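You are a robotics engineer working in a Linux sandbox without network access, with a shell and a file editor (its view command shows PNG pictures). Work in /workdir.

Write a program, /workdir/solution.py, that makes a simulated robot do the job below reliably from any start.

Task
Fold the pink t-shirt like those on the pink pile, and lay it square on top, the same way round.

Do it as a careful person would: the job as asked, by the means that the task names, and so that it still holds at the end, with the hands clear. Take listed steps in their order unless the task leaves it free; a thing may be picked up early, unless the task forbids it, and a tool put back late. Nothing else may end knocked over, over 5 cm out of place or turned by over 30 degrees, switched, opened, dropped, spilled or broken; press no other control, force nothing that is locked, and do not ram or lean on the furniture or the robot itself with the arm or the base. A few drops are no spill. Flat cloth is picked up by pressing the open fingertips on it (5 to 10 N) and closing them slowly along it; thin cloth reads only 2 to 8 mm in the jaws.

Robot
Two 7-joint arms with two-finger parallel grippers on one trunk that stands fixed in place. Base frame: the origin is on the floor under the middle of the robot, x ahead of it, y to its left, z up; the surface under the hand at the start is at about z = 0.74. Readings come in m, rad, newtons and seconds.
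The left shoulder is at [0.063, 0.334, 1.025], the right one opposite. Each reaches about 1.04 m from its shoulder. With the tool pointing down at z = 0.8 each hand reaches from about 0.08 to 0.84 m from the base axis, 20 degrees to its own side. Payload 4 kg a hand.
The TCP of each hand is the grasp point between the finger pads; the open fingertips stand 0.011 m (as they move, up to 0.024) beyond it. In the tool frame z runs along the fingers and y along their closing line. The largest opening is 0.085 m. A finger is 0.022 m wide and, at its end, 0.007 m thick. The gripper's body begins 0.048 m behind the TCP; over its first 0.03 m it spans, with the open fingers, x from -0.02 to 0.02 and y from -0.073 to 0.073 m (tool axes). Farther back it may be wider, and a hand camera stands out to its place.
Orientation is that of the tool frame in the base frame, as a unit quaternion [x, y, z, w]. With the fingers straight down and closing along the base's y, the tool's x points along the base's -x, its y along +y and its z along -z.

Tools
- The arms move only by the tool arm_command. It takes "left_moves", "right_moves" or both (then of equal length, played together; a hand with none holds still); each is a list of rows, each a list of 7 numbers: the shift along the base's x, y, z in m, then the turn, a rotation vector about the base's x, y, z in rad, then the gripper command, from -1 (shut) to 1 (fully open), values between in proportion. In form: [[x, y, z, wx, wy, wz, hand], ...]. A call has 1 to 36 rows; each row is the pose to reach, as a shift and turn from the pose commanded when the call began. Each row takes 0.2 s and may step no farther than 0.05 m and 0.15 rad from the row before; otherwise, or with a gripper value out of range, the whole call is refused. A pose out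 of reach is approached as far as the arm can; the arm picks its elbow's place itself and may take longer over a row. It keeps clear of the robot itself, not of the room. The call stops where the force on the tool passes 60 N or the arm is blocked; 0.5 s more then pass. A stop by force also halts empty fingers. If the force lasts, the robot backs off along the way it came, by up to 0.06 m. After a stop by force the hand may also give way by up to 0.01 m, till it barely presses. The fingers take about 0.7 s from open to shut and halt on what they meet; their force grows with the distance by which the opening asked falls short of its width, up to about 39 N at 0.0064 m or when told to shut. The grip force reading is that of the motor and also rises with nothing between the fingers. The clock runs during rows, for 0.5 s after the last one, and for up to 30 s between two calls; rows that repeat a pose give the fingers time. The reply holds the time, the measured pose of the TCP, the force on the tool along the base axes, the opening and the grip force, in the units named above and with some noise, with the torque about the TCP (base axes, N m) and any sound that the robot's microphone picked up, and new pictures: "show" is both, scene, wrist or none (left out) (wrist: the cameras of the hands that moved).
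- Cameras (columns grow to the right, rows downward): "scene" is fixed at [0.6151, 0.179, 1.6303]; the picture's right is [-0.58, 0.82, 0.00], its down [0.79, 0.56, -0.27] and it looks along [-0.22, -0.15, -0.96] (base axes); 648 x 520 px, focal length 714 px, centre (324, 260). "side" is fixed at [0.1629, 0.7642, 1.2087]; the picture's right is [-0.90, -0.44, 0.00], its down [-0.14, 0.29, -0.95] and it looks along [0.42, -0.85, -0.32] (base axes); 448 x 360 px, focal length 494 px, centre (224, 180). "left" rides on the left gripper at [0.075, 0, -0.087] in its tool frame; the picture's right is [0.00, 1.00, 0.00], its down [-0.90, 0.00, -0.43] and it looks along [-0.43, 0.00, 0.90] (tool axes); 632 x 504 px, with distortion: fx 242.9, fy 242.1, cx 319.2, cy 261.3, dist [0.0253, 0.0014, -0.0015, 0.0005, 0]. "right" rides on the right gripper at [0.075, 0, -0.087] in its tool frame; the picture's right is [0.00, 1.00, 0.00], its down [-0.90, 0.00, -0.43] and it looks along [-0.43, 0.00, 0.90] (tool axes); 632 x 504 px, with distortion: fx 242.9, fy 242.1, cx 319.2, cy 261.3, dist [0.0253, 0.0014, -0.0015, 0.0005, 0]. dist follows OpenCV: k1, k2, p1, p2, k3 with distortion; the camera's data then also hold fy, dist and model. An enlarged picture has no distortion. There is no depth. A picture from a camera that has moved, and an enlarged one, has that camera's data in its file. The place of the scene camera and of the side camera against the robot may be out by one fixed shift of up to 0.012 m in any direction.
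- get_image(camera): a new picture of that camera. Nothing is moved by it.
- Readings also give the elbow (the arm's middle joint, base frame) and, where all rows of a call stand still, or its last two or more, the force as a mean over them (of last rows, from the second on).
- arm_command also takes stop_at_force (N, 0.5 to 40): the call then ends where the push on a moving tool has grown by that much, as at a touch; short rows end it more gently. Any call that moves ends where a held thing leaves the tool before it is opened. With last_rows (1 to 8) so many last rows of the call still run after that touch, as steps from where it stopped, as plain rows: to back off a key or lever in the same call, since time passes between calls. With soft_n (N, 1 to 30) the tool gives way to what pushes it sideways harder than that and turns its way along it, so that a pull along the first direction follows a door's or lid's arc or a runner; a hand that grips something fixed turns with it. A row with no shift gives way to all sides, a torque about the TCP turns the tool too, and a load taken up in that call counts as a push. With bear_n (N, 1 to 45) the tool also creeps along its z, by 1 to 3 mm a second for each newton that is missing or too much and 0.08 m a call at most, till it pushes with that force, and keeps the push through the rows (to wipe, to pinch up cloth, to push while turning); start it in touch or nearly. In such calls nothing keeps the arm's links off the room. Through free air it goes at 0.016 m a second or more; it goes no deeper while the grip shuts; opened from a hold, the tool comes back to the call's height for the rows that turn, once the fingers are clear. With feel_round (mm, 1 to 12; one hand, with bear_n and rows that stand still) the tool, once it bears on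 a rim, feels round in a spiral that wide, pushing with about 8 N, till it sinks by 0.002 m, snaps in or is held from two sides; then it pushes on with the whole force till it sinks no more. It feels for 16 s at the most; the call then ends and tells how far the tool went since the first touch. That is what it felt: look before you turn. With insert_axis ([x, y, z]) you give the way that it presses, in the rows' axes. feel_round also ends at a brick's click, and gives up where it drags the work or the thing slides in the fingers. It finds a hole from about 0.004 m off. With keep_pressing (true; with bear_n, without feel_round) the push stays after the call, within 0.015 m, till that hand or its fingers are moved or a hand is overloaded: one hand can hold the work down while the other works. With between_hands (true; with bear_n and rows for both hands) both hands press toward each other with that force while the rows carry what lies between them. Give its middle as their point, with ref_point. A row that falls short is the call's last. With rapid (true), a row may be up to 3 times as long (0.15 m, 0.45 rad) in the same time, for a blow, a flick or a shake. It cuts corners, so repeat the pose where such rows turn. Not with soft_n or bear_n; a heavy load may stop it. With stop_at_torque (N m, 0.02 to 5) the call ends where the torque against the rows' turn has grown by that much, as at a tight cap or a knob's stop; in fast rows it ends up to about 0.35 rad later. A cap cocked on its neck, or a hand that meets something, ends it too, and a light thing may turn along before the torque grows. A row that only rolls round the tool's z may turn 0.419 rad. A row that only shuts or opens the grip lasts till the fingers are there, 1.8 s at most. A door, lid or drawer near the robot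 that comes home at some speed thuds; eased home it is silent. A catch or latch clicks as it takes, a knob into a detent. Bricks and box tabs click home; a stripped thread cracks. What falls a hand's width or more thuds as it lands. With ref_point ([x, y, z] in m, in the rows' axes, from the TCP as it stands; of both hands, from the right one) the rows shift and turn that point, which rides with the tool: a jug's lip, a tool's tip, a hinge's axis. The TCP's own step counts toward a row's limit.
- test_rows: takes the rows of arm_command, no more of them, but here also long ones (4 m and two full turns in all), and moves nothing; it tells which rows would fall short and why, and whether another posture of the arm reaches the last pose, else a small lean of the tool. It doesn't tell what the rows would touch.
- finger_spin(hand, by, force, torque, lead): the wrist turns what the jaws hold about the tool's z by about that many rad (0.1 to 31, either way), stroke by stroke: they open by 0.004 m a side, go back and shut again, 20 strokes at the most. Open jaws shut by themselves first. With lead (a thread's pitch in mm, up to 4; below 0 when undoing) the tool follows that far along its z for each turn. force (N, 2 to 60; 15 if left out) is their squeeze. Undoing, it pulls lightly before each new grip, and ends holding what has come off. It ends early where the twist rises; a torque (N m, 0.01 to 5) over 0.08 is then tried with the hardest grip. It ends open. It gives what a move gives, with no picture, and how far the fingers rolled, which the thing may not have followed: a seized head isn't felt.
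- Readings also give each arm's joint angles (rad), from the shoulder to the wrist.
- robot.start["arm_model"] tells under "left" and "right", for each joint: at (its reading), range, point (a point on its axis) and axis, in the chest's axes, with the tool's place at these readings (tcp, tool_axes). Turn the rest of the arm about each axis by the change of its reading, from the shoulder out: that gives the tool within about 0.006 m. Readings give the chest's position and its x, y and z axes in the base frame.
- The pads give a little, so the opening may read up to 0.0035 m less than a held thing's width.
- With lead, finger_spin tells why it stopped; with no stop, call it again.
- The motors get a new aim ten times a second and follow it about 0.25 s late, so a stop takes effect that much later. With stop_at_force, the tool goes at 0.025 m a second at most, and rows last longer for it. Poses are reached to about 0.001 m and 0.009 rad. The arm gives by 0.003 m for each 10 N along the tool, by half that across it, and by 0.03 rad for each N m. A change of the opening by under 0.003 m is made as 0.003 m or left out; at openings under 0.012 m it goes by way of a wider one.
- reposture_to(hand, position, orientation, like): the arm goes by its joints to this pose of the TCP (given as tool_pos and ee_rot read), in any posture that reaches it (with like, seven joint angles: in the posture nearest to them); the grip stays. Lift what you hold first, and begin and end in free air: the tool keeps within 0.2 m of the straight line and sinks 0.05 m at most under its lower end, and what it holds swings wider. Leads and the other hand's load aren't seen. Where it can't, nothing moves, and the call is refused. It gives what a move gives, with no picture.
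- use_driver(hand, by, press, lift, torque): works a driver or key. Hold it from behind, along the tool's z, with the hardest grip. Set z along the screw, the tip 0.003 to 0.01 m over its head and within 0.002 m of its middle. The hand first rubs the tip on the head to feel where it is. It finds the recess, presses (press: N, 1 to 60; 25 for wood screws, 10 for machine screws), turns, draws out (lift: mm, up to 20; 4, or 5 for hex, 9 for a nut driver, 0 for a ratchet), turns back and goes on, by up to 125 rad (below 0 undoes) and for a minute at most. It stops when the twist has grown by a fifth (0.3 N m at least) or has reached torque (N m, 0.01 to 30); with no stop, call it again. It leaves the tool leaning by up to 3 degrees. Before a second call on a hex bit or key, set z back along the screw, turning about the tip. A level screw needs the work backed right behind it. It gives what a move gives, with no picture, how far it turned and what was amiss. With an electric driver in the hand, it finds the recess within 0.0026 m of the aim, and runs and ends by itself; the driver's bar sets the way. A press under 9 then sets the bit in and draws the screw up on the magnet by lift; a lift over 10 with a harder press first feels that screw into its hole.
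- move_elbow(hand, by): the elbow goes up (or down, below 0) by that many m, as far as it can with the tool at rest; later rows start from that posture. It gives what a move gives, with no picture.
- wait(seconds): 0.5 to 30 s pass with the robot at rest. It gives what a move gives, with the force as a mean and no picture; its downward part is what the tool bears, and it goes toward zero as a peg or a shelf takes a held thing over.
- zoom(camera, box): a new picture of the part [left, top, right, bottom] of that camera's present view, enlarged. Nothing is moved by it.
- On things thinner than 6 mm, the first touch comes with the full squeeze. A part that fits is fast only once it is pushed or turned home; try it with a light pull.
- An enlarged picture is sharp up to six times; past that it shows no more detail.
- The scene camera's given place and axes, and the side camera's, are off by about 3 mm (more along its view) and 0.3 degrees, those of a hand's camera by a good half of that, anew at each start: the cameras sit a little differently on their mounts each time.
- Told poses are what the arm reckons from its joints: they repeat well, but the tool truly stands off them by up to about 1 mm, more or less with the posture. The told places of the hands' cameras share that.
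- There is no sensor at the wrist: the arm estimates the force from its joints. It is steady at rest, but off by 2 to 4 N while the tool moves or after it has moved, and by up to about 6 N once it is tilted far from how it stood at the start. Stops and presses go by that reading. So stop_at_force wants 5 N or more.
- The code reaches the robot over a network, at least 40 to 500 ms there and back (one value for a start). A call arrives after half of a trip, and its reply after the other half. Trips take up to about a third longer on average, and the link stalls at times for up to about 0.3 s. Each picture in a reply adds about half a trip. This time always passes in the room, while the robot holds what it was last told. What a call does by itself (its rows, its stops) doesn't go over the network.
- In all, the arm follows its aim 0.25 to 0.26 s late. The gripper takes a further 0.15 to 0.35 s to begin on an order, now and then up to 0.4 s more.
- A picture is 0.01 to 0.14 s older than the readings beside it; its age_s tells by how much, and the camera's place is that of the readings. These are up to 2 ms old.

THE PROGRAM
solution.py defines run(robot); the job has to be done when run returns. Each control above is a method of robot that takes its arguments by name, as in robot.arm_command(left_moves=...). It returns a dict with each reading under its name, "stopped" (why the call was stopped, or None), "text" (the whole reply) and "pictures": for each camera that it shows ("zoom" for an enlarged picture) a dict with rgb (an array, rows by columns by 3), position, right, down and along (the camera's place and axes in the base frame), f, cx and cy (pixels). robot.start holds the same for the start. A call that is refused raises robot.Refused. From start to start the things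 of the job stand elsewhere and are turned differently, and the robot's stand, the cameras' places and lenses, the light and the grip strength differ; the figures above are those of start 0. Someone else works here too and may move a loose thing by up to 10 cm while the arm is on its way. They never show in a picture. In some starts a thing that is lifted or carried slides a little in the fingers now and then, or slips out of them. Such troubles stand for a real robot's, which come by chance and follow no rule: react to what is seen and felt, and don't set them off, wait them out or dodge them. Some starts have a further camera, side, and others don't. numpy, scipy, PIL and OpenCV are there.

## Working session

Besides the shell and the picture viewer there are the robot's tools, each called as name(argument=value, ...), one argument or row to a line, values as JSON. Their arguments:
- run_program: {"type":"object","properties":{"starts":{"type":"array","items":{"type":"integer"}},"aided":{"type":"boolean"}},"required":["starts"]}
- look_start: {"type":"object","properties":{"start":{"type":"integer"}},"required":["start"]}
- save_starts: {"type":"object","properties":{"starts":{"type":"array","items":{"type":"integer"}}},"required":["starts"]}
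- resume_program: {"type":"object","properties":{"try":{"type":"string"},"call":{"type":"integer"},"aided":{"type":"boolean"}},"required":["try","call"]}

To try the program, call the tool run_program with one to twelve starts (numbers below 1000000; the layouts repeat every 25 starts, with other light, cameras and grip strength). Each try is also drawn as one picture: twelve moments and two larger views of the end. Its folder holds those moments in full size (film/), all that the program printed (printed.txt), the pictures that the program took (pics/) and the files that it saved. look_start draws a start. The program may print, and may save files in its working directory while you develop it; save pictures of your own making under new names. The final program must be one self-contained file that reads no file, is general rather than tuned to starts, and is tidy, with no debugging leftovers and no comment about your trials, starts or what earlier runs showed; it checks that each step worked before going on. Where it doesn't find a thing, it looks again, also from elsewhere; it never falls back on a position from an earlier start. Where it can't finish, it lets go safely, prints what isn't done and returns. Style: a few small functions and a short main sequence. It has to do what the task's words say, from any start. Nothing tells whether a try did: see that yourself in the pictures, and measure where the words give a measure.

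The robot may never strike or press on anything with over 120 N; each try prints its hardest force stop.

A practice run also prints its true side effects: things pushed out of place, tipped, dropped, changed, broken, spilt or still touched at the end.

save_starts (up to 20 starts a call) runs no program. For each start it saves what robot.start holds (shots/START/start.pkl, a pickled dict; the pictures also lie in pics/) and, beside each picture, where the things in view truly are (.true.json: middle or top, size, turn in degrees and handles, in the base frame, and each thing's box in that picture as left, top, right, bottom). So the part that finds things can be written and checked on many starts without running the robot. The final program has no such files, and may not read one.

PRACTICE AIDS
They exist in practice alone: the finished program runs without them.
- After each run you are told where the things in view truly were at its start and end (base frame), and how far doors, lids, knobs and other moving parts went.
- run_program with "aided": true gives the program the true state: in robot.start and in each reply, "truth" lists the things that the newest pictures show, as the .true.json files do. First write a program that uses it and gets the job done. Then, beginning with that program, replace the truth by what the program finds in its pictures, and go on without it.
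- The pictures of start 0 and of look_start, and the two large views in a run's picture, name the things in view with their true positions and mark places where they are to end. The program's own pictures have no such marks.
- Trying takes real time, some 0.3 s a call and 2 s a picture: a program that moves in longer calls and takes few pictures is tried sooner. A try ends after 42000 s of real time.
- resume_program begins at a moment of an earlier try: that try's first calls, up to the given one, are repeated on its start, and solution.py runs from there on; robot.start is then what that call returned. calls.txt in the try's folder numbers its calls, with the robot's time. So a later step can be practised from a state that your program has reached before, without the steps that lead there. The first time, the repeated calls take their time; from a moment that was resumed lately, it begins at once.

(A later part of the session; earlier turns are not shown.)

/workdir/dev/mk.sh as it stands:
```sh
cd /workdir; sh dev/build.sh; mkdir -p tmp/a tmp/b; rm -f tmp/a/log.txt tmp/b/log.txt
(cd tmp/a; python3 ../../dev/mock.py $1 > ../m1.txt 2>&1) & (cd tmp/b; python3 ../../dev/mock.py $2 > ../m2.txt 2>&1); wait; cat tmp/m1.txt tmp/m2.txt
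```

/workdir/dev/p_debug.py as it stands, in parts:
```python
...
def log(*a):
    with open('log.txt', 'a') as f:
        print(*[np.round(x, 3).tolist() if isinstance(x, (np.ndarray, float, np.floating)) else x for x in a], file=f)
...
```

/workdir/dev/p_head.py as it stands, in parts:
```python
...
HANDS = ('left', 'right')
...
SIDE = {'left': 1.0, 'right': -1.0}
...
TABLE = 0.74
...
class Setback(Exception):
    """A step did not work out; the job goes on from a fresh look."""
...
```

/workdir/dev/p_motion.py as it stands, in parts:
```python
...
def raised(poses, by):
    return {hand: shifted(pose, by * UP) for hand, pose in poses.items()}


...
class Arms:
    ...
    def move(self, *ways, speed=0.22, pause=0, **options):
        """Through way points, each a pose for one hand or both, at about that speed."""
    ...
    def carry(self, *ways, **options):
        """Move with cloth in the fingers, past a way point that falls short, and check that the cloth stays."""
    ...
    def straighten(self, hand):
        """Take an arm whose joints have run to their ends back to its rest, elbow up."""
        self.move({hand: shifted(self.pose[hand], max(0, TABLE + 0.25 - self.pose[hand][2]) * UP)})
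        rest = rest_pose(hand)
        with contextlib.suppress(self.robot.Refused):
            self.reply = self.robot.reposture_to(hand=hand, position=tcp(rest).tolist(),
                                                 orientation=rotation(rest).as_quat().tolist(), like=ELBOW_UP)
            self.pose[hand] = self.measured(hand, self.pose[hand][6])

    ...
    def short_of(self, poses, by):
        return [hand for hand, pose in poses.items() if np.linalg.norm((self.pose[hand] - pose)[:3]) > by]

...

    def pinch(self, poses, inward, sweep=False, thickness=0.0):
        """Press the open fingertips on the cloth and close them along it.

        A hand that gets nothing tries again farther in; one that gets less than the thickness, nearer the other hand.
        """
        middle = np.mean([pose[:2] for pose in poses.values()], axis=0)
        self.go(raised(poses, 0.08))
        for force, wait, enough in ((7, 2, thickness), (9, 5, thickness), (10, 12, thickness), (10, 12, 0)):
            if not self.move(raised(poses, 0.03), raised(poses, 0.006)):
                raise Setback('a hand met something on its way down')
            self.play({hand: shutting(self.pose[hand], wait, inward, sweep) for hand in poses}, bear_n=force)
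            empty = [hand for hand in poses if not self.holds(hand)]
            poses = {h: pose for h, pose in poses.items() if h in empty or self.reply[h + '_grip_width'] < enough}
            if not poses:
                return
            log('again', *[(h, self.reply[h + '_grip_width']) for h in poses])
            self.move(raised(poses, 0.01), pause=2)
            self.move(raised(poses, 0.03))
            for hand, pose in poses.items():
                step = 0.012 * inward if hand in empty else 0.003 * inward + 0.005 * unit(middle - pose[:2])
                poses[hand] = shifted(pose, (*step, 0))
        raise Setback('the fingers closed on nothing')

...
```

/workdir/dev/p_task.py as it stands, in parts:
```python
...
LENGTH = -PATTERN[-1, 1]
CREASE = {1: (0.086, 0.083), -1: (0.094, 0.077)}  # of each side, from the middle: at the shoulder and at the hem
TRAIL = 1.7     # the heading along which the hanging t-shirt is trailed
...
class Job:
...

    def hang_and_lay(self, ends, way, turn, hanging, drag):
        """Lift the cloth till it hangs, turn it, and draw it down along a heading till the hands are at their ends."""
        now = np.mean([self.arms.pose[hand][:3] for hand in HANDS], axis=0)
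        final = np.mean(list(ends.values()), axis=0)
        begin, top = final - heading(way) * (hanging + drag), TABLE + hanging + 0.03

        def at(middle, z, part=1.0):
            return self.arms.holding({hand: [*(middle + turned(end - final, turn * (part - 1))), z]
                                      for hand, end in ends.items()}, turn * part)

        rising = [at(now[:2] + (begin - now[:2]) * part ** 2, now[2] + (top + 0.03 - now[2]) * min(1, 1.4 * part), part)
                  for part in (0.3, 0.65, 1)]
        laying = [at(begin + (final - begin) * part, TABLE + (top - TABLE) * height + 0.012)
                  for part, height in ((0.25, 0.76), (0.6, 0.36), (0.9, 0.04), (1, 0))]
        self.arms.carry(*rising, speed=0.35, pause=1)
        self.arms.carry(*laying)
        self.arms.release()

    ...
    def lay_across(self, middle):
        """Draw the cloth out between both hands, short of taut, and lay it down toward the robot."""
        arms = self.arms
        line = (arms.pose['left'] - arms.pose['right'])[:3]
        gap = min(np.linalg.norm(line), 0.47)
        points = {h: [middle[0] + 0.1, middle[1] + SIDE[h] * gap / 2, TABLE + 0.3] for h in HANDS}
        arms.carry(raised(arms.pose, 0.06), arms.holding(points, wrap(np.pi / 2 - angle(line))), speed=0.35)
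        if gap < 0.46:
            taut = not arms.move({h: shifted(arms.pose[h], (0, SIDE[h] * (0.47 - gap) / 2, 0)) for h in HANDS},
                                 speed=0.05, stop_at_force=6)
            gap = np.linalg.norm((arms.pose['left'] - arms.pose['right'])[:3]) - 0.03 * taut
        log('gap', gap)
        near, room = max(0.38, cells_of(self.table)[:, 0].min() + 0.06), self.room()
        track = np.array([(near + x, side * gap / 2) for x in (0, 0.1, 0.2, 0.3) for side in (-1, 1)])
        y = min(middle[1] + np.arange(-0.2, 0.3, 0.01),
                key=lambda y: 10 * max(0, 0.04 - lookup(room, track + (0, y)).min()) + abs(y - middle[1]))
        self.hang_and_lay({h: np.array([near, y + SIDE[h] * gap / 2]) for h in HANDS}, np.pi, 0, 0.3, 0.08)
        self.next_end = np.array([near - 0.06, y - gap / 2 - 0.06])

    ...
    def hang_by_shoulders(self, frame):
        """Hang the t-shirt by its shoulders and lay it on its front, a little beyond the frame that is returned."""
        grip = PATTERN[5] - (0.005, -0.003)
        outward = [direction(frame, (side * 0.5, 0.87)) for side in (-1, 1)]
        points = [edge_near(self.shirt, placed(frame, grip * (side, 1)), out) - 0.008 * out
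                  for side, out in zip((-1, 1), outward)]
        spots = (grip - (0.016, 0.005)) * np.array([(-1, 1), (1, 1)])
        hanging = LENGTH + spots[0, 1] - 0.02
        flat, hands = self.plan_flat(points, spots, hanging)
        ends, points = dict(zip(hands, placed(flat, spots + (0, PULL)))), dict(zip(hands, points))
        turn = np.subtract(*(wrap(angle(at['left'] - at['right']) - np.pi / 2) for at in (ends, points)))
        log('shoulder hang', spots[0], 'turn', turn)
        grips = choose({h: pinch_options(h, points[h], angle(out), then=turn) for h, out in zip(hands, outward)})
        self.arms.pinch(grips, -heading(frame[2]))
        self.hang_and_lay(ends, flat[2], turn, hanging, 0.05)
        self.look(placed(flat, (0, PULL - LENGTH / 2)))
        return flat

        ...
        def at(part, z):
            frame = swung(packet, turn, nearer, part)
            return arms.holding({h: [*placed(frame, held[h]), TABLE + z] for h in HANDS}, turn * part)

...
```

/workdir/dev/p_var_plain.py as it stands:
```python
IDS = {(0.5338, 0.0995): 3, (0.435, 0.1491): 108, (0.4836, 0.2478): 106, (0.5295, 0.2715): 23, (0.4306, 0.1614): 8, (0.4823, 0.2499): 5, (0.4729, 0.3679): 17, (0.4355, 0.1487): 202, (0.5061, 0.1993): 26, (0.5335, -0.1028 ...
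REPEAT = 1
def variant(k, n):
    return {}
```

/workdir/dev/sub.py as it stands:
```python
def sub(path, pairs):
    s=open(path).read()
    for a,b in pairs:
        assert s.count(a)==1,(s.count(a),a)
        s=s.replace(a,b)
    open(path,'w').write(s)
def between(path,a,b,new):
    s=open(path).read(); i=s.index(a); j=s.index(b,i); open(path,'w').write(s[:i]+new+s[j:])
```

View /workdir/tmp/a.png

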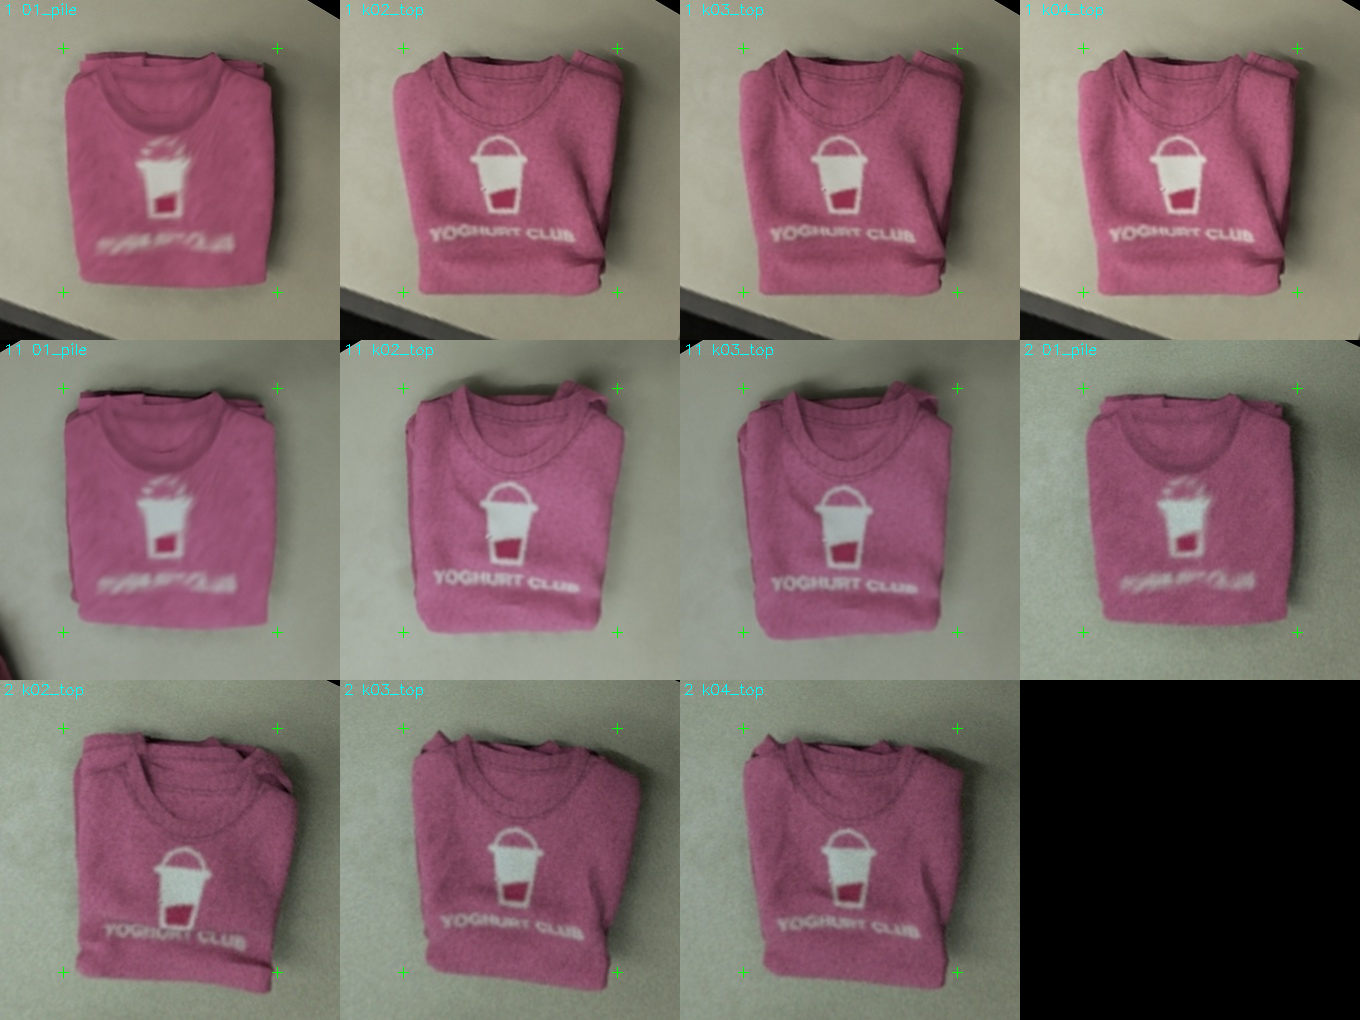

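```bash
cd /workdir/dev; cat tops.py; python3 tops.py 017 019 021 2>&1 | cut -c1-200; ls ../runs/021_start1/film ../runs/020_start305/film; ls ../runs/021_start*/pics/000_side.png
```

```text
from lays import *
run=sys.argv[1]
T=r'truth (\[\[.*?\]\]) (\[.*?\]) ([\d.]+) ([\d.]+) (\[\[.*\]\])'
for s,d in dirs(run,None):
    L=open(d+'/log.txt').read(); out=[]
    for m in re.finditer(r'^(frame|packet|check) (\[[^]]*\])(.*)',L,re.M):
        t=re.findall(T,L[:m.start()])[-1]
        out.append('%s %s %2.0f'%(m.group(1)[0],t[2],(float(t[3])-(.78 if m.group(1)=='check' else .74))*1000))
    f=np.array(eval(re.findall(r'^pile (\[[^]]*\])',L[:m.start()],re.M)[-1])); c=np.array(eval(t[4]))
    print(s,' | '.join(out),np.round(np.c_[within(f,c[:,:2]),c[:,2]-.78]*1000).astype(int).tolist())
103 f 0.69 41 | f 0.47 41 | p 0.24 47 | p 0.24 44 | c 0.26 41 | c 0.26 41 | c 0.26 41 [[-75, -108, 14], [90, -104, 16], [103, 110, 16], [-89, 121, 3]]
104 f 0.71 30 | f 0.48 41 | p 0.25 40 | p 0.25 38 | c 0.26 37 [[-91, -105, 14], [84, -115, 21], [104, 107, 7], [-86, 118, -3]]
106 f 0.68 33 | f 0.47 43 | p 0.23 47 | p 0.24 45 | f 0.7 23 | f 0.48 31 | p 0.24 44 | p 0.24 42 | c 0.3 37 | c 0.3 36 | c 0.3 37 [[93, -106, 18], [127, 112, 2], [-111, 124, -38], [-83, -87, 14]]
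107 f 0.72 26 | f 0.48 31 | p 0.25 36 | p 0.25 34 | c 0.25 44 [[90, -107, 23], [95, 111, 10], [-104, 106, 0], [-84, -104, 20]]
108 f 0.72 34 | f 0.48 48 | p 0.24 41 | p 0.25 42 | c 0.28 39 | c 0.27 42 | c 0.27 42 [[92, -100, 27], [117, 123, 2], [-98, 134, 26], [-84, -87, 19]]
114 f 0.71 25 | f 0.48 33 | p 0.25 35 | p 0.24 35 | c 0.27 32 | c 0.26 33 | c 0.26 33 [[87, -99, 27], [100, 118, 15], [-107, 113, 8], [-89, -103, 16]]
116 f 0.7 34 | f 0.47 34 | p 0.24 47 | p 0.25 44 | c 0.27 36 | c 0.27 36 | c 0.27 36 [[-92, -104, 18], [79, -99, 18], [104, 106, 7], [-109, 114, 11]]
117 f 0.72 29 | f 0.48 32 | p 0.25 38 | p 0.24 36 | c 0.27 36 | c 0.26 40 | c 0.26 43 [[-89, -97, 12], [86, -103, 24], [99, 115, 17], [-107, 110, 5]]
118 f 0.7 33 | f 0.46 36 | p 0.23 51 | p 0.23 49 | c 0.24 50 | c 0.24 49 | c 0.24 50 [[90, -116, 7], [88, 110, -4], [-96, 95, 0], [-88, -105, 22]]
119 f 0.72 35 | f 0.46 37 | p 0.23 49 | p 0.23 46 | c 0.24 42 [[-89, -111, 27], [81, -115, 18], [96, 101, 8], [-92, 103, 12]]
120 f 0.71 25 | f 0.46 36 | p 0.23 44 | p 0.24 41 | c 0.26 35 | c 0.26 37 | c 0.26 38 [[-81, -108, 16], [72, -98, 21], [105, 118, 13], [-95, 127, 15]]
123 f 0.73 28 | f 0.48 30 | p 0.25 42 | p 0.24 38 | c 0.3 43 | c 0.29 43 | c 0.29 43 [[88, -105, 25], [106, 107, -21], [-110, 120, 4], [-86, -99, 10]]
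../runs/020_start305/film:
00_0s.png
01_17s.png
02_37s.png
03_51s.png
04_71s.png
05_92s.png
06_114s.png
07_137s.png
08_165s.png
09_190s.png
10_235s.png
11_282s.png

../runs/021_start1/film:
00_0s.png
01_30s.png
02_55s.png
03_80s.png
04_103s.png
05_131s.png
06_167s.png
07_213s.png
08_268s.png
09_336s.png
10_416s.png
11_528s.png
../runs/021_start0/pics/000_side.png
../runs/021_start1/pics/000_side.png
../runs/021_start11/pics/000_side.png
../runs/021_start12/pics/000_side.png
../runs/021_start13/pics/000_side.png
../runs/021_start14/pics/000_side.png
../runs/021_start2/pics/000_side.png
../runs/021_start21/pics/000_side.png
../runs/021_start3/pics/000_side.png
../runs/021_start5/pics/000_side.png
../runs/021_start7/pics/000_side.png
../runs/021_start8/pics/000_side.png
```

```bash
cd /workdir/dev; python3 tops.py 021 | sed -E 's/.*(p [0-9. ]+\| c)/\1/' ; python3 tops.py 019 | sed -E 's/.*(p [0-9. ]+\| c)/\1/'; python3 - <<'EOF'
import cv2,glob,json,numpy as np,re
ims=[]
for d in sorted(glob.glob('/workdir/runs/020_start*'))+sorted(glob.glob('/workdir/runs/021_start*')):
    c=json.load(open(d+'/pics/000_scene.json')); im=cv2.imread(sorted(glob.glob(d+'/film/*.png'))[-1])
    p=eval(re.search(r'^pile (\[[^]]*\])',open(d+'/log.txt').read(),re.M).group(1)); P=np.array([p[0],p[1],.78])-c['position']
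    z=P@c['along']; u,v=c['cx']+c['f']*(P@c['right'])/z,c['cy']+c['f']*(P@c['down'])/z
    if 60<u<im.shape[1]-60 and 60<v<im.shape[0]-60:
        t=cv2.resize(cv2.getRectSubPix(im,(280,280),(u,v)),(480,480),interpolation=cv2.INTER_CUBIC); cv2.putText(t,d.split('/')[-1],(3,14),0,.5,(255,255,0),1); ims.append(t)
ims=ims[:12]
while len(ims)%4: ims.append(ims[0]*0)
cv2.imwrite('/workdir/tmp/a.png',np.vstack([np.hstack(ims[i:i+4]) for i in range(0,len(ims),4)]))
EOF
```

```text
p 0.25 39 | c 0.27 41 [[90, -111, 24], [104, 97, 29], [-106, 101, 6], [-86, -112, 24]]
p 0.25 42 | c 0.27 39 | c 0.26 39 | c 0.26 39 [[-88, -116, 15], [88, -110, 27], [106, 103, 5], [-108, 94, 14]]
p 0.23 44 | c 0.27 42 | c 0.27 41 [[-81, -119, 13], [92, -122, 32], [99, 94, -5], [-79, 118, 31]]
p 0.26 37 | c 0.26 40 [[98, -112, 27], [101, 107, 14], [-100, 110, 10], [-81, -115, 16]]
p 0.24 41 | c 0.25 43 [[83, -113, 12], [97, 102, 4], [-98, 103, 13], [-93, -110, 21]]
p 0.25 42 | c 0.25 45 [[90, -105, 25], [97, 96, 12], [-101, 92, 18], [-88, -112, 20]]
p 0.26 36 | c 0.28 35 | c 0.28 35 [[84, -113, 13], [103, 113, 5], [-113, 112, 17], [-95, -113, 16]]
p 0.25 35 | c 0.25 36 | c 0.25 37 [[82, -111, 15], [80, 108, 27], [-109, 81, 11], [-81, -122, 13]]
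p 0.24 52 | c 0.25 39 [[87, -120, 20], [108, 82, 16], [-85, 98, 15], [-94, -112, 23]]
p 0.24 38 | c 0.26 39 [[86, -116, 19], [84, 88, 17], [-111, 102, 21], [-90, -118, 25]]
p 0.25 39 | c 0.26 42 [[79, -111, 17], [87, 99, 15], [-110, 110, 14], [-98, -112, 18]]
p 0.24 40 | c 0.27 40 [[-84, -117, 17], [97, -115, 16], [88, 98, 16], [-102, 109, 10]]
p 0.25 37 | c 0.27 38 | c 0.27 42 [[-87, -108, 18], [93, -117, 26], [108, 100, 4], [-103, 111, 7]]
p 0.25 39 | c 0.27 37 | c 0.27 41 [[90, -111, 30], [94, 110, 10], [-88, 119, 8], [-86, -113, 17]]
p 0.25 40 | c 0.27 35 | c 0.26 38 [[93, -109, 22], [113, 110, 21], [-100, 110, 12], [-82, -106, 12]]
p 0.24 39 | c 0.27 37 [[-76, -113, 15], [89, -114, 18], [108, 98, 8], [-96, 125, 2]]
p 0.25 38 | c 0.27 34 [[-87, -109, 18], [90, -112, 23], [100, 107, 18], [-109, 103, 16]]
p 0.25 34 | c 0.27 35 | c 0.27 39 | c 0.27 39 [[-94, -108, 20], [84, -111, 22], [106, 103, 17], [-94, 113, 25]]
p 0.24 48 | c 0.26 37 [[94, -117, 20], [96, 111, 21], [-91, 102, 26], [-83, -107, 16]]
p 0.25 40 | c 0.25 42 [[-86, -119, 22], [88, -107, 19], [81, 115, 7], [-104, 103, 9]]
p 0.25 46 | c 0.27 39 | c 0.26 40 [[-81, -106, 15], [95, -106, 21], [116, 107, 12], [-87, 106, 26]]
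p 0.25 36 | c 0.28 38 | c 0.27 40 | c 0.27 39 [[-81, -114, 23], [95, -115, 24], [100, 104, -2], [-99, 119, 18]]
p 0.25 51 | c 0.26 39 | c 0.26 44 [[94, -114, 16], [81, 120, 9], [-96, 108, 32], [-90, -104, 13]]
p 0.25 40 | c 0.26 39 | c 0.26 39 [[-96, -108, 15], [80, -114, 18], [95, 106, 13], [-107, 112, 4]]
```

View /workdir/tmp/a.png

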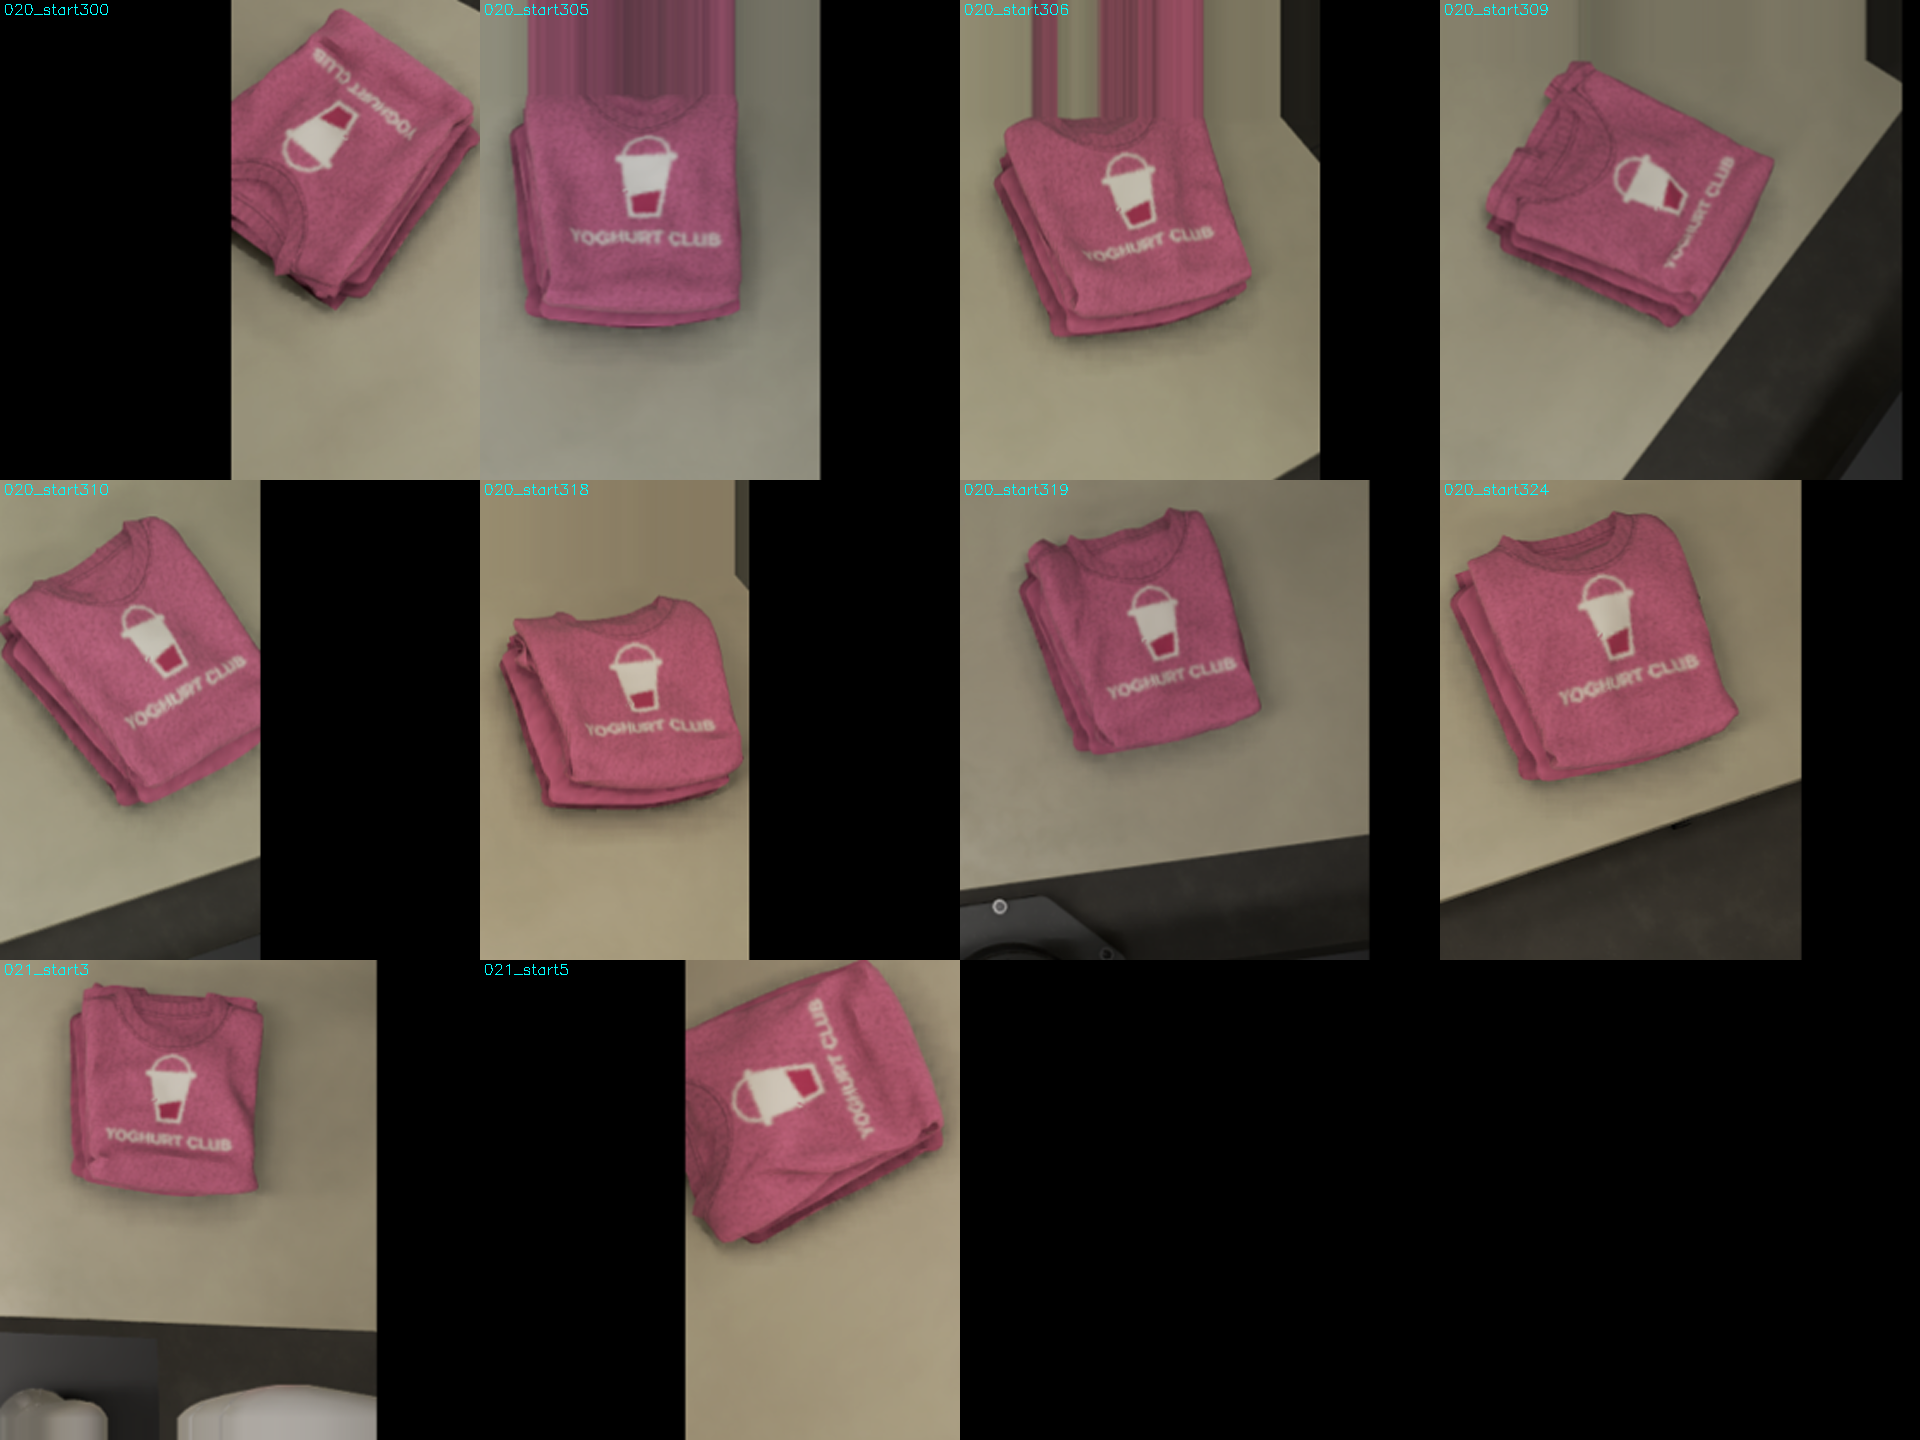

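```bash
cd /workdir/dev; cp p_var_plain.py p_var.py; for f in motion task; do cp p_$f.py old_${f}_021.py; done; python3 - <<'EOF'
from sub import *
sub('/workdir/dev/p_task.py', [
("CREASE = {1: (0.086, 0.083), -1: (0.094, 0.077)}  #", "CREASE = {1: (0.087, 0.083), -1: (0.088, 0.077)}  #"),
("    def hang_and_lay(self, ends, way, turn, hanging, drag):", "    def hang_and_lay(self, ends, way, turn, hanging, drag, clear):"),
("""        rising = [at(now[:2] + (begin - now[:2]) * part ** 2, now[2] + (top + 0.03 - now[2]) * min(1, 1.4 * part), part)
""", """        lift = TABLE + hanging + clear - now[2]
        rising = [at(now[:2] + (begin - now[:2]) * part ** 2, now[2] + lift * min(1, 1.4 * part), part)
"""),
("self.arms.carry(*rising, speed=0.35, pause=1)", "self.arms.carry(*rising, speed=0.35, pause=5)"),
("""        self.hang_and_lay({h: np.array([near, y + SIDE[h] * gap / 2]) for h in HANDS}, np.pi, 0, 0.3, 0.08)
""", """        ends = {hand: np.array([near, y + SIDE[hand] * gap / 2]) for hand in HANDS}
        self.hang_and_lay(ends, np.pi, 0, hanging=0.3, drag=0.08, clear=0.06)
"""),
("self.hang_and_lay(ends, flat[2], turn, hanging, 0.05)", "self.hang_and_lay(ends, flat[2], turn, hanging, drag=0.05, clear=0.085)"),
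])
sub('/workdir/dev/p_motion.py', [
("""            if not self.move(raised(poses, 0.03), raised(poses, 0.006)):
                raise Setback('a hand met something on its way down')
""", """            self.descend(poses)
"""),
("""    def pinch(self, poses, inward, sweep=False, thickness=0.0):
""", """    def descend(self, poses):
        \"\"\"Down to just above poses, and anew if an arm falls short on the way.\"\"\"
        for _ in range(3):
            if not self.move(raised(poses, 0.03), raised(poses, 0.006)):
                raise Setback('a hand met something on its way down')
            if not self.short_of(poses, 0.02):
                break

    def pinch(self, poses, inward, sweep=False, thickness=0.0):
"""),
])
EOF
cd ..; timeout 560 sh dev/mk.sh "11 2 23 20" "22 17 3 8" | grep -v q7 | cut -c1-200 | tail -50
```

```text
== start 11
The t-shirt lies folded on the pile.
   pile err [0.08 0.43] clock 164 stage 8 pics 24 cpu 29
== start 2
The t-shirt lies folded on the pile.
   pile err [0.19 0.24] clock 162 stage 8 pics 23 cpu 27
== start 23
The t-shirt lies folded on the pile.
   pile err [0.16 0.34] clock 167 stage 8 pics 25 cpu 28
== start 20
   !! stage 0 t 16.6 slack -0.006 gap 0.319 [0.52 0.59 0.87] [0.5  0.09 1.14]
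   !! stage 4 t 84.2 slack 0.037 gap 0.001 [0.63 0.47 0.82] [0.34 0.39 0.83]
   !! stage 4 t 86.6 slack 0.081 gap 0.009 [0.63 0.47 0.75] [0.34 0.39 0.75]
The t-shirt lies folded on the pile.
   pile err [0.17 0.39] clock 170 stage 8 pics 24 cpu 28
== start 22
The t-shirt lies folded on the pile.
   pile err [0.18 0.2 ] clock 162 stage 8 pics 23 cpu 29
== start 17
   !! stage 1 t 44.2 slack -0.008 gap 0.177 [0.37 0.35 1.19] [ 0.37 -0.03  1.19]
   !! stage 4 t 80.4 slack 0.005 gap 0.009 [0.6  0.41 0.82] [0.31 0.33 0.82]
   !! stage 7 t 143.4 slack -0.047 gap 0.044 [ 0.6  -0.14  1.03] [ 0.63 -0.26  1.03]
The t-shirt lies folded on the pile.
   pile err [0.08 0.33] clock 169 stage 8 pics 24 cpu 28
== start 3
The t-shirt lies folded on the pile.
   pile err [0.02 0.15] clock 165 stage 8 pics 23 cpu 28
== start 8
The t-shirt lies folded on the pile.
   pile err [0.22 0.27] clock 170 stage 8 pics 25 cpu 29
```

run_program(
  starts=[301,302,303,308,311,312,313,314,315,317,320,322],
)

```text
start 301: the program ran to its end; ended at 299 s after 118 calls; force stops 0; side effects: none; picture: runs/022_start301/film.png
truly, at the start (base frame, m): pink t-shirt middle [0.459, -0.018, 0.766], its own corners (two of the hem, then the upper outer ends) [[0.419, 0.011, 0.742], [0.463, -0.033, 0.767], [0.389, 0.087, 0.742], [0.413, -0.093, 0.741]], the middle of its top edge [0.556, 0.062, 0.743], 20% lying open; folded pink t-shirt middle [0.43, -0.408, 0.771], turned -69.0 degrees; folded pink t-shirt middle [0.439, -0.397, 0.75], turned -72.0 degrees
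truly, at the end (base frame, m): pink t-shirt middle [0.426, -0.414, 0.795], its own corners (two of the hem, then the upper outer ends) [[0.532, -0.32, 0.791], [0.554, -0.41, 0.79], [0.445, -0.371, 0.793], [0.453, -0.442, 0.802]], the middle of its top edge [0.537, -0.379, 0.792], 25% lying open; folded pink t-shirt middle [0.43, -0.408, 0.771], turned -69.0 degrees; folded pink t-shirt middle [0.439, -0.397, 0.75], turned -72.0 degrees
The t-shirt lies folded on the pile.

start 302: the program ran to its end; ended at 1116 s after 473 calls; force stops 0; side effects: none; picture: runs/022_start302/film.png
truly, at the start (base frame, m): pink t-shirt middle [0.589, 0.007, 0.766], its own corners (two of the hem, then the upper outer ends) [[0.542, 0.022, 0.742], [0.597, -0.005, 0.767], [0.489, 0.083, 0.742], [0.571, -0.079, 0.741]], the middle of its top edge [0.655, 0.115, 0.743], 20% lying open; folded pink t-shirt middle [0.613, -0.384, 0.771], turned -69.0 degrees; folded pink t-shirt middle [0.621, -0.372, 0.75], turned -72.0 degrees
truly, at the end (base frame, m): pink t-shirt middle [0.593, -0.389, 0.795], its own corners (two of the hem, then the upper outer ends) [[0.69, -0.295, 0.784], [0.728, -0.399, 0.79], [0.6, -0.318, 0.791], [0.642, -0.428, 0.794]], the middle of its top edge [0.702, -0.356, 0.793], 25% lying open; folded pink t-shirt middle [0.591, -0.389, 0.771], turned -67.0 degrees
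Setback: the collar is not in the middle
Setback: an edge of the t-shirt is not where it belongs
Setback: the collar is not in the middle
The t-shirt lies folded on the pile.

start 303: the program ran to its end; ended at 576 s after 254 calls; force stops 0; side effects: none; picture: runs/022_start303/film.png
truly, at the start (base frame, m): pink t-shirt middle [0.362, -0.131, 0.766], its own corners (two of the hem, then the upper outer ends) [[0.314, -0.12, 0.742], [0.372, -0.143, 0.767], [0.256, -0.063, 0.742], [0.351, -0.218, 0.741]], the middle of its top edge [0.419, -0.019, 0.743], 20% lying open; folded pink t-shirt middle [0.437, -0.472, 0.771], turned -91.0 degrees; folded pink t-shirt middle [0.446, -0.469, 0.75], turned -94.0 degrees
truly, at the end (base frame, m): pink t-shirt middle [0.434, -0.477, 0.794], its own corners (two of the hem, then the upper outer ends) [[0.561, -0.425, 0.783], [0.56, -0.565, 0.789], [0.468, -0.428, 0.79], [0.486, -0.513, 0.799]], the middle of its top edge [0.54, -0.482, 0.789], 26% lying open; folded pink t-shirt middle [0.436, -0.47, 0.771], turned -90.0 degrees; folded pink t-shirt middle [0.445, -0.466, 0.75], turned -92.0 degrees
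Setback: the collar is not in the middle
The t-shirt lies folded on the pile.

start 308: the program ran to its end; ended at 273 s after 106 calls; force stops 0; side effects: none; picture: runs/022_start308/film.png
truly, at the start (base frame, m): pink t-shirt middle [0.595, 0.001, 0.766], its own corners (two of the hem, then the upper outer ends) [[0.561, 0.037, 0.742], [0.596, -0.014, 0.767], [0.546, 0.116, 0.742], [0.537, -0.065, 0.741]], the middle of its top edge [0.706, 0.061, 0.743], 20% lying open; folded pink t-shirt middle [0.635, -0.353, 0.771], turned -97.0 degrees; folded pink t-shirt middle [0.644, -0.357, 0.75], turned -100.0 degrees
truly, at the end (base frame, m): pink t-shirt middle [0.636, -0.351, 0.796], its own corners (two of the hem, then the upper outer ends) [[0.762, -0.314, 0.782], [0.736, -0.442, 0.785], [0.683, -0.308, 0.792], [0.647, -0.378, 0.792]], the middle of its top edge [0.752, -0.37, 0.782], 26% lying open
The t-shirt lies folded on the pile.

start 311: the program ran to its end; ended at 291 s after 115 calls; force stops 0; side effects: none; picture: runs/022_start311/film.png
truly, at the start (base frame, m): pink t-shirt middle [0.39, 0.095, 0.766], its own corners (two of the hem, then the upper outer ends) [[0.357, 0.133, 0.742], [0.39, 0.08, 0.767], [0.346, 0.213, 0.742], [0.328, 0.032, 0.741]], the middle of its top edge [0.503, 0.151, 0.743], 20% lying open; folded pink t-shirt middle [0.499, -0.194, 0.771], turned -102.0 degrees; folded pink t-shirt middle [0.508, -0.197, 0.75], turned -104.0 degrees
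truly, at the end (base frame, m): pink t-shirt middle [0.488, -0.202, 0.796], its own corners (two of the hem, then the upper outer ends) [[0.633, -0.142, 0.788], [0.603, -0.282, 0.789], [0.555, -0.161, 0.79], [0.505, -0.266, 0.796]], the middle of its top edge [0.599, -0.227, 0.786], 25% lying open
The t-shirt lies folded on the pile.

start 312: the program ran to its end; ended at 364 s after 154 calls; force stops 0; side effects: none; picture: runs/022_start312/film.png
truly, at the start (base frame, m): pink t-shirt middle [0.5, 0.079, 0.766], its own corners (two of the hem, then the upper outer ends) [[0.462, 0.11, 0.742], [0.503, 0.064, 0.767], [0.437, 0.187, 0.742], [0.45, 0.006, 0.741]], the middle of its top edge [0.602, 0.153, 0.743], 20% lying open; folded pink t-shirt middle [0.539, -0.204, 0.771], turned -118.0 degrees; folded pink t-shirt middle [0.549, -0.2, 0.75], turned -120.0 degrees
truly, at the end (base frame, m): pink t-shirt middle [0.523, -0.198, 0.799], its own corners (two of the hem, then the upper outer ends) [[0.64, -0.231, 0.786], [0.591, -0.285, 0.786], [0.563, -0.167, 0.798], [0.542, -0.226, 0.813]], the middle of its top edge [0.629, -0.248, 0.786], 24% lying open
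The t-shirt lies folded on the pile.

start 313: the program ran to its end; ended at 308 s after 115 calls; force stops 0; side effects: none; picture: runs/022_start313/film.png
truly, at the start (base frame, m): pink t-shirt middle [0.498, 0.027, 0.766], its own corners (two of the hem, then the upper outer ends) [[0.457, 0.054, 0.742], [0.503, 0.013, 0.767], [0.423, 0.128, 0.742], [0.457, -0.051, 0.741]], the middle of its top edge [0.591, 0.112, 0.743], 20% lying open; folded pink t-shirt middle [0.534, -0.262, 0.771], turned -99.0 degrees; folded pink t-shirt middle [0.543, -0.266, 0.75], turned -101.0 degrees
truly, at the end (base frame, m): pink t-shirt middle [0.532, -0.255, 0.796], its own corners (two of the hem, then the upper outer ends) [[0.642, -0.232, 0.794], [0.626, -0.327, 0.788], [0.587, -0.201, 0.799], [0.559, -0.312, 0.796]], the middle of its top edge [0.655, -0.271, 0.778], 25% lying open
The t-shirt lies folded on the pile.

start 314: the program ran to its end; ended at 307 s after 129 calls; force stops 0; side effects: none; picture: runs/022_start314/film.png
truly, at the start (base frame, m): pink t-shirt middle [0.564, 0.124, 0.766], its own corners (two of the hem, then the upper outer ends) [[0.517, 0.139, 0.742], [0.572, 0.112, 0.767], [0.464, 0.201, 0.742], [0.545, 0.038, 0.741]], the middle of its top edge [0.631, 0.231, 0.743], 20% lying open; folded pink t-shirt middle [0.579, -0.215, 0.771], turned -107.0 degrees; folded pink t-shirt middle [0.589, -0.215, 0.75], turned -110.0 degrees
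truly, at the end (base frame, m): pink t-shirt middle [0.575, -0.211, 0.797], its own corners (two of the hem, then the upper outer ends) [[0.693, -0.192, 0.786], [0.653, -0.288, 0.791], [0.628, -0.16, 0.799], [0.618, -0.261, 0.804]], the middle of its top edge [0.684, -0.262, 0.783], 26% lying open
Setback: the t-shirt slipped or caught on the way
The t-shirt lies folded on the pile.

start 315: the program ran to its end; ended at 291 s after 110 calls; force stops 0; side effects: none; picture: runs/022_start315/film.png
truly, at the start (base frame, m): pink t-shirt middle [0.526, 0.03, 0.766], its own corners (two of the hem, then the upper outer ends) [[0.489, 0.062, 0.742], [0.529, 0.015, 0.767], [0.465, 0.14, 0.742], [0.475, -0.041, 0.741]], the middle of its top edge [0.63, 0.102, 0.743], 20% lying open; folded pink t-shirt middle [0.57, -0.341, 0.771], turned -120.0 degrees; folded pink t-shirt middle [0.58, -0.338, 0.75], turned -122.0 degrees
truly, at the end (base frame, m): pink t-shirt middle [0.569, -0.336, 0.795], its own corners (two of the hem, then the upper outer ends) [[0.717, -0.346, 0.789], [0.654, -0.424, 0.79], [0.624, -0.321, 0.791], [0.566, -0.384, 0.794]], the middle of its top edge [0.672, -0.388, 0.791], 25% lying open
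The t-shirt lies folded on the pile.

start 317: the program ran to its end; ended at 327 s after 130 calls; force stops 0; side effects: none; picture: runs/022_start317/film.png
truly, at the start (base frame, m): pink t-shirt middle [0.403, 0.048, 0.766], its own corners (two of the hem, then the upper outer ends) [[0.361, 0.074, 0.742], [0.408, 0.034, 0.767], [0.326, 0.147, 0.742], [0.363, -0.031, 0.741]], the middle of its top edge [0.494, 0.135, 0.743], 20% lying open; folded pink t-shirt middle [0.502, -0.287, 0.771], turned -66.0 degrees; folded pink t-shirt middle [0.509, -0.278, 0.75], turned -69.0 degrees
truly, at the end (base frame, m): pink t-shirt middle [0.503, -0.286, 0.795], its own corners (two of the hem, then the upper outer ends) [[0.594, -0.184, 0.782], [0.643, -0.329, 0.794], [0.534, -0.212, 0.791], [0.553, -0.327, 0.808]], the middle of its top edge [0.61, -0.244, 0.786], 26% lying open
The t-shirt lies folded on the pile.

start 320: the program ran to its end; ended at 283 s after 109 calls; force stops 0; side effects: none; picture: runs/022_start320/film.png
truly, at the start (base frame, m): pink t-shirt middle [0.562, 0.143, 0.766], its own corners (two of the hem, then the upper outer ends) [[0.516, 0.159, 0.742], [0.57, 0.13, 0.767], [0.465, 0.223, 0.742], [0.541, 0.058, 0.741]], the middle of its top edge [0.633, 0.248, 0.743], 20% lying open; folded pink t-shirt middle [0.588, -0.23, 0.771], turned -69.0 degrees; folded pink t-shirt middle [0.596, -0.218, 0.75], turned -72.0 degrees
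truly, at the end (base frame, m): pink t-shirt middle [0.581, -0.229, 0.798], its own corners (two of the hem, then the upper outer ends) [[0.679, -0.173, 0.793], [0.671, -0.232, 0.797], [0.599, -0.151, 0.794], [0.618, -0.265, 0.798]], the middle of its top edge [0.69, -0.189, 0.785], 24% lying open
The t-shirt lies folded on the pile.

start 322: the program ran to its end; ended at 305 s after 121 calls; force stops 0; side effects: none; picture: runs/022_start322/film.png
truly, at the start (base frame, m): pink t-shirt middle [0.524, -0.08, 0.766], its own corners (two of the hem, then the upper outer ends) [[0.477, -0.065, 0.742], [0.533, -0.092, 0.767], [0.424, -0.003, 0.742], [0.505, -0.166, 0.741]], the middle of its top edge [0.591, 0.027, 0.743], 20% lying open; folded pink t-shirt middle [0.602, -0.421, 0.771], turned -58.0 degrees; folded pink t-shirt middle [0.607, -0.412, 0.75], turned -61.0 degrees
truly, at the end (base frame, m): pink t-shirt middle [0.605, -0.428, 0.796], its own corners (two of the hem, then the upper outer ends) [[0.693, -0.329, 0.783], [0.737, -0.426, 0.787], [0.619, -0.355, 0.794], [0.645, -0.444, 0.795]], the middle of its top edge [0.7, -0.363, 0.788], 26% lying open; folded pink t-shirt middle [0.601, -0.421, 0.771], turned -58.0 degrees
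The t-shirt lies folded on the pile.
```

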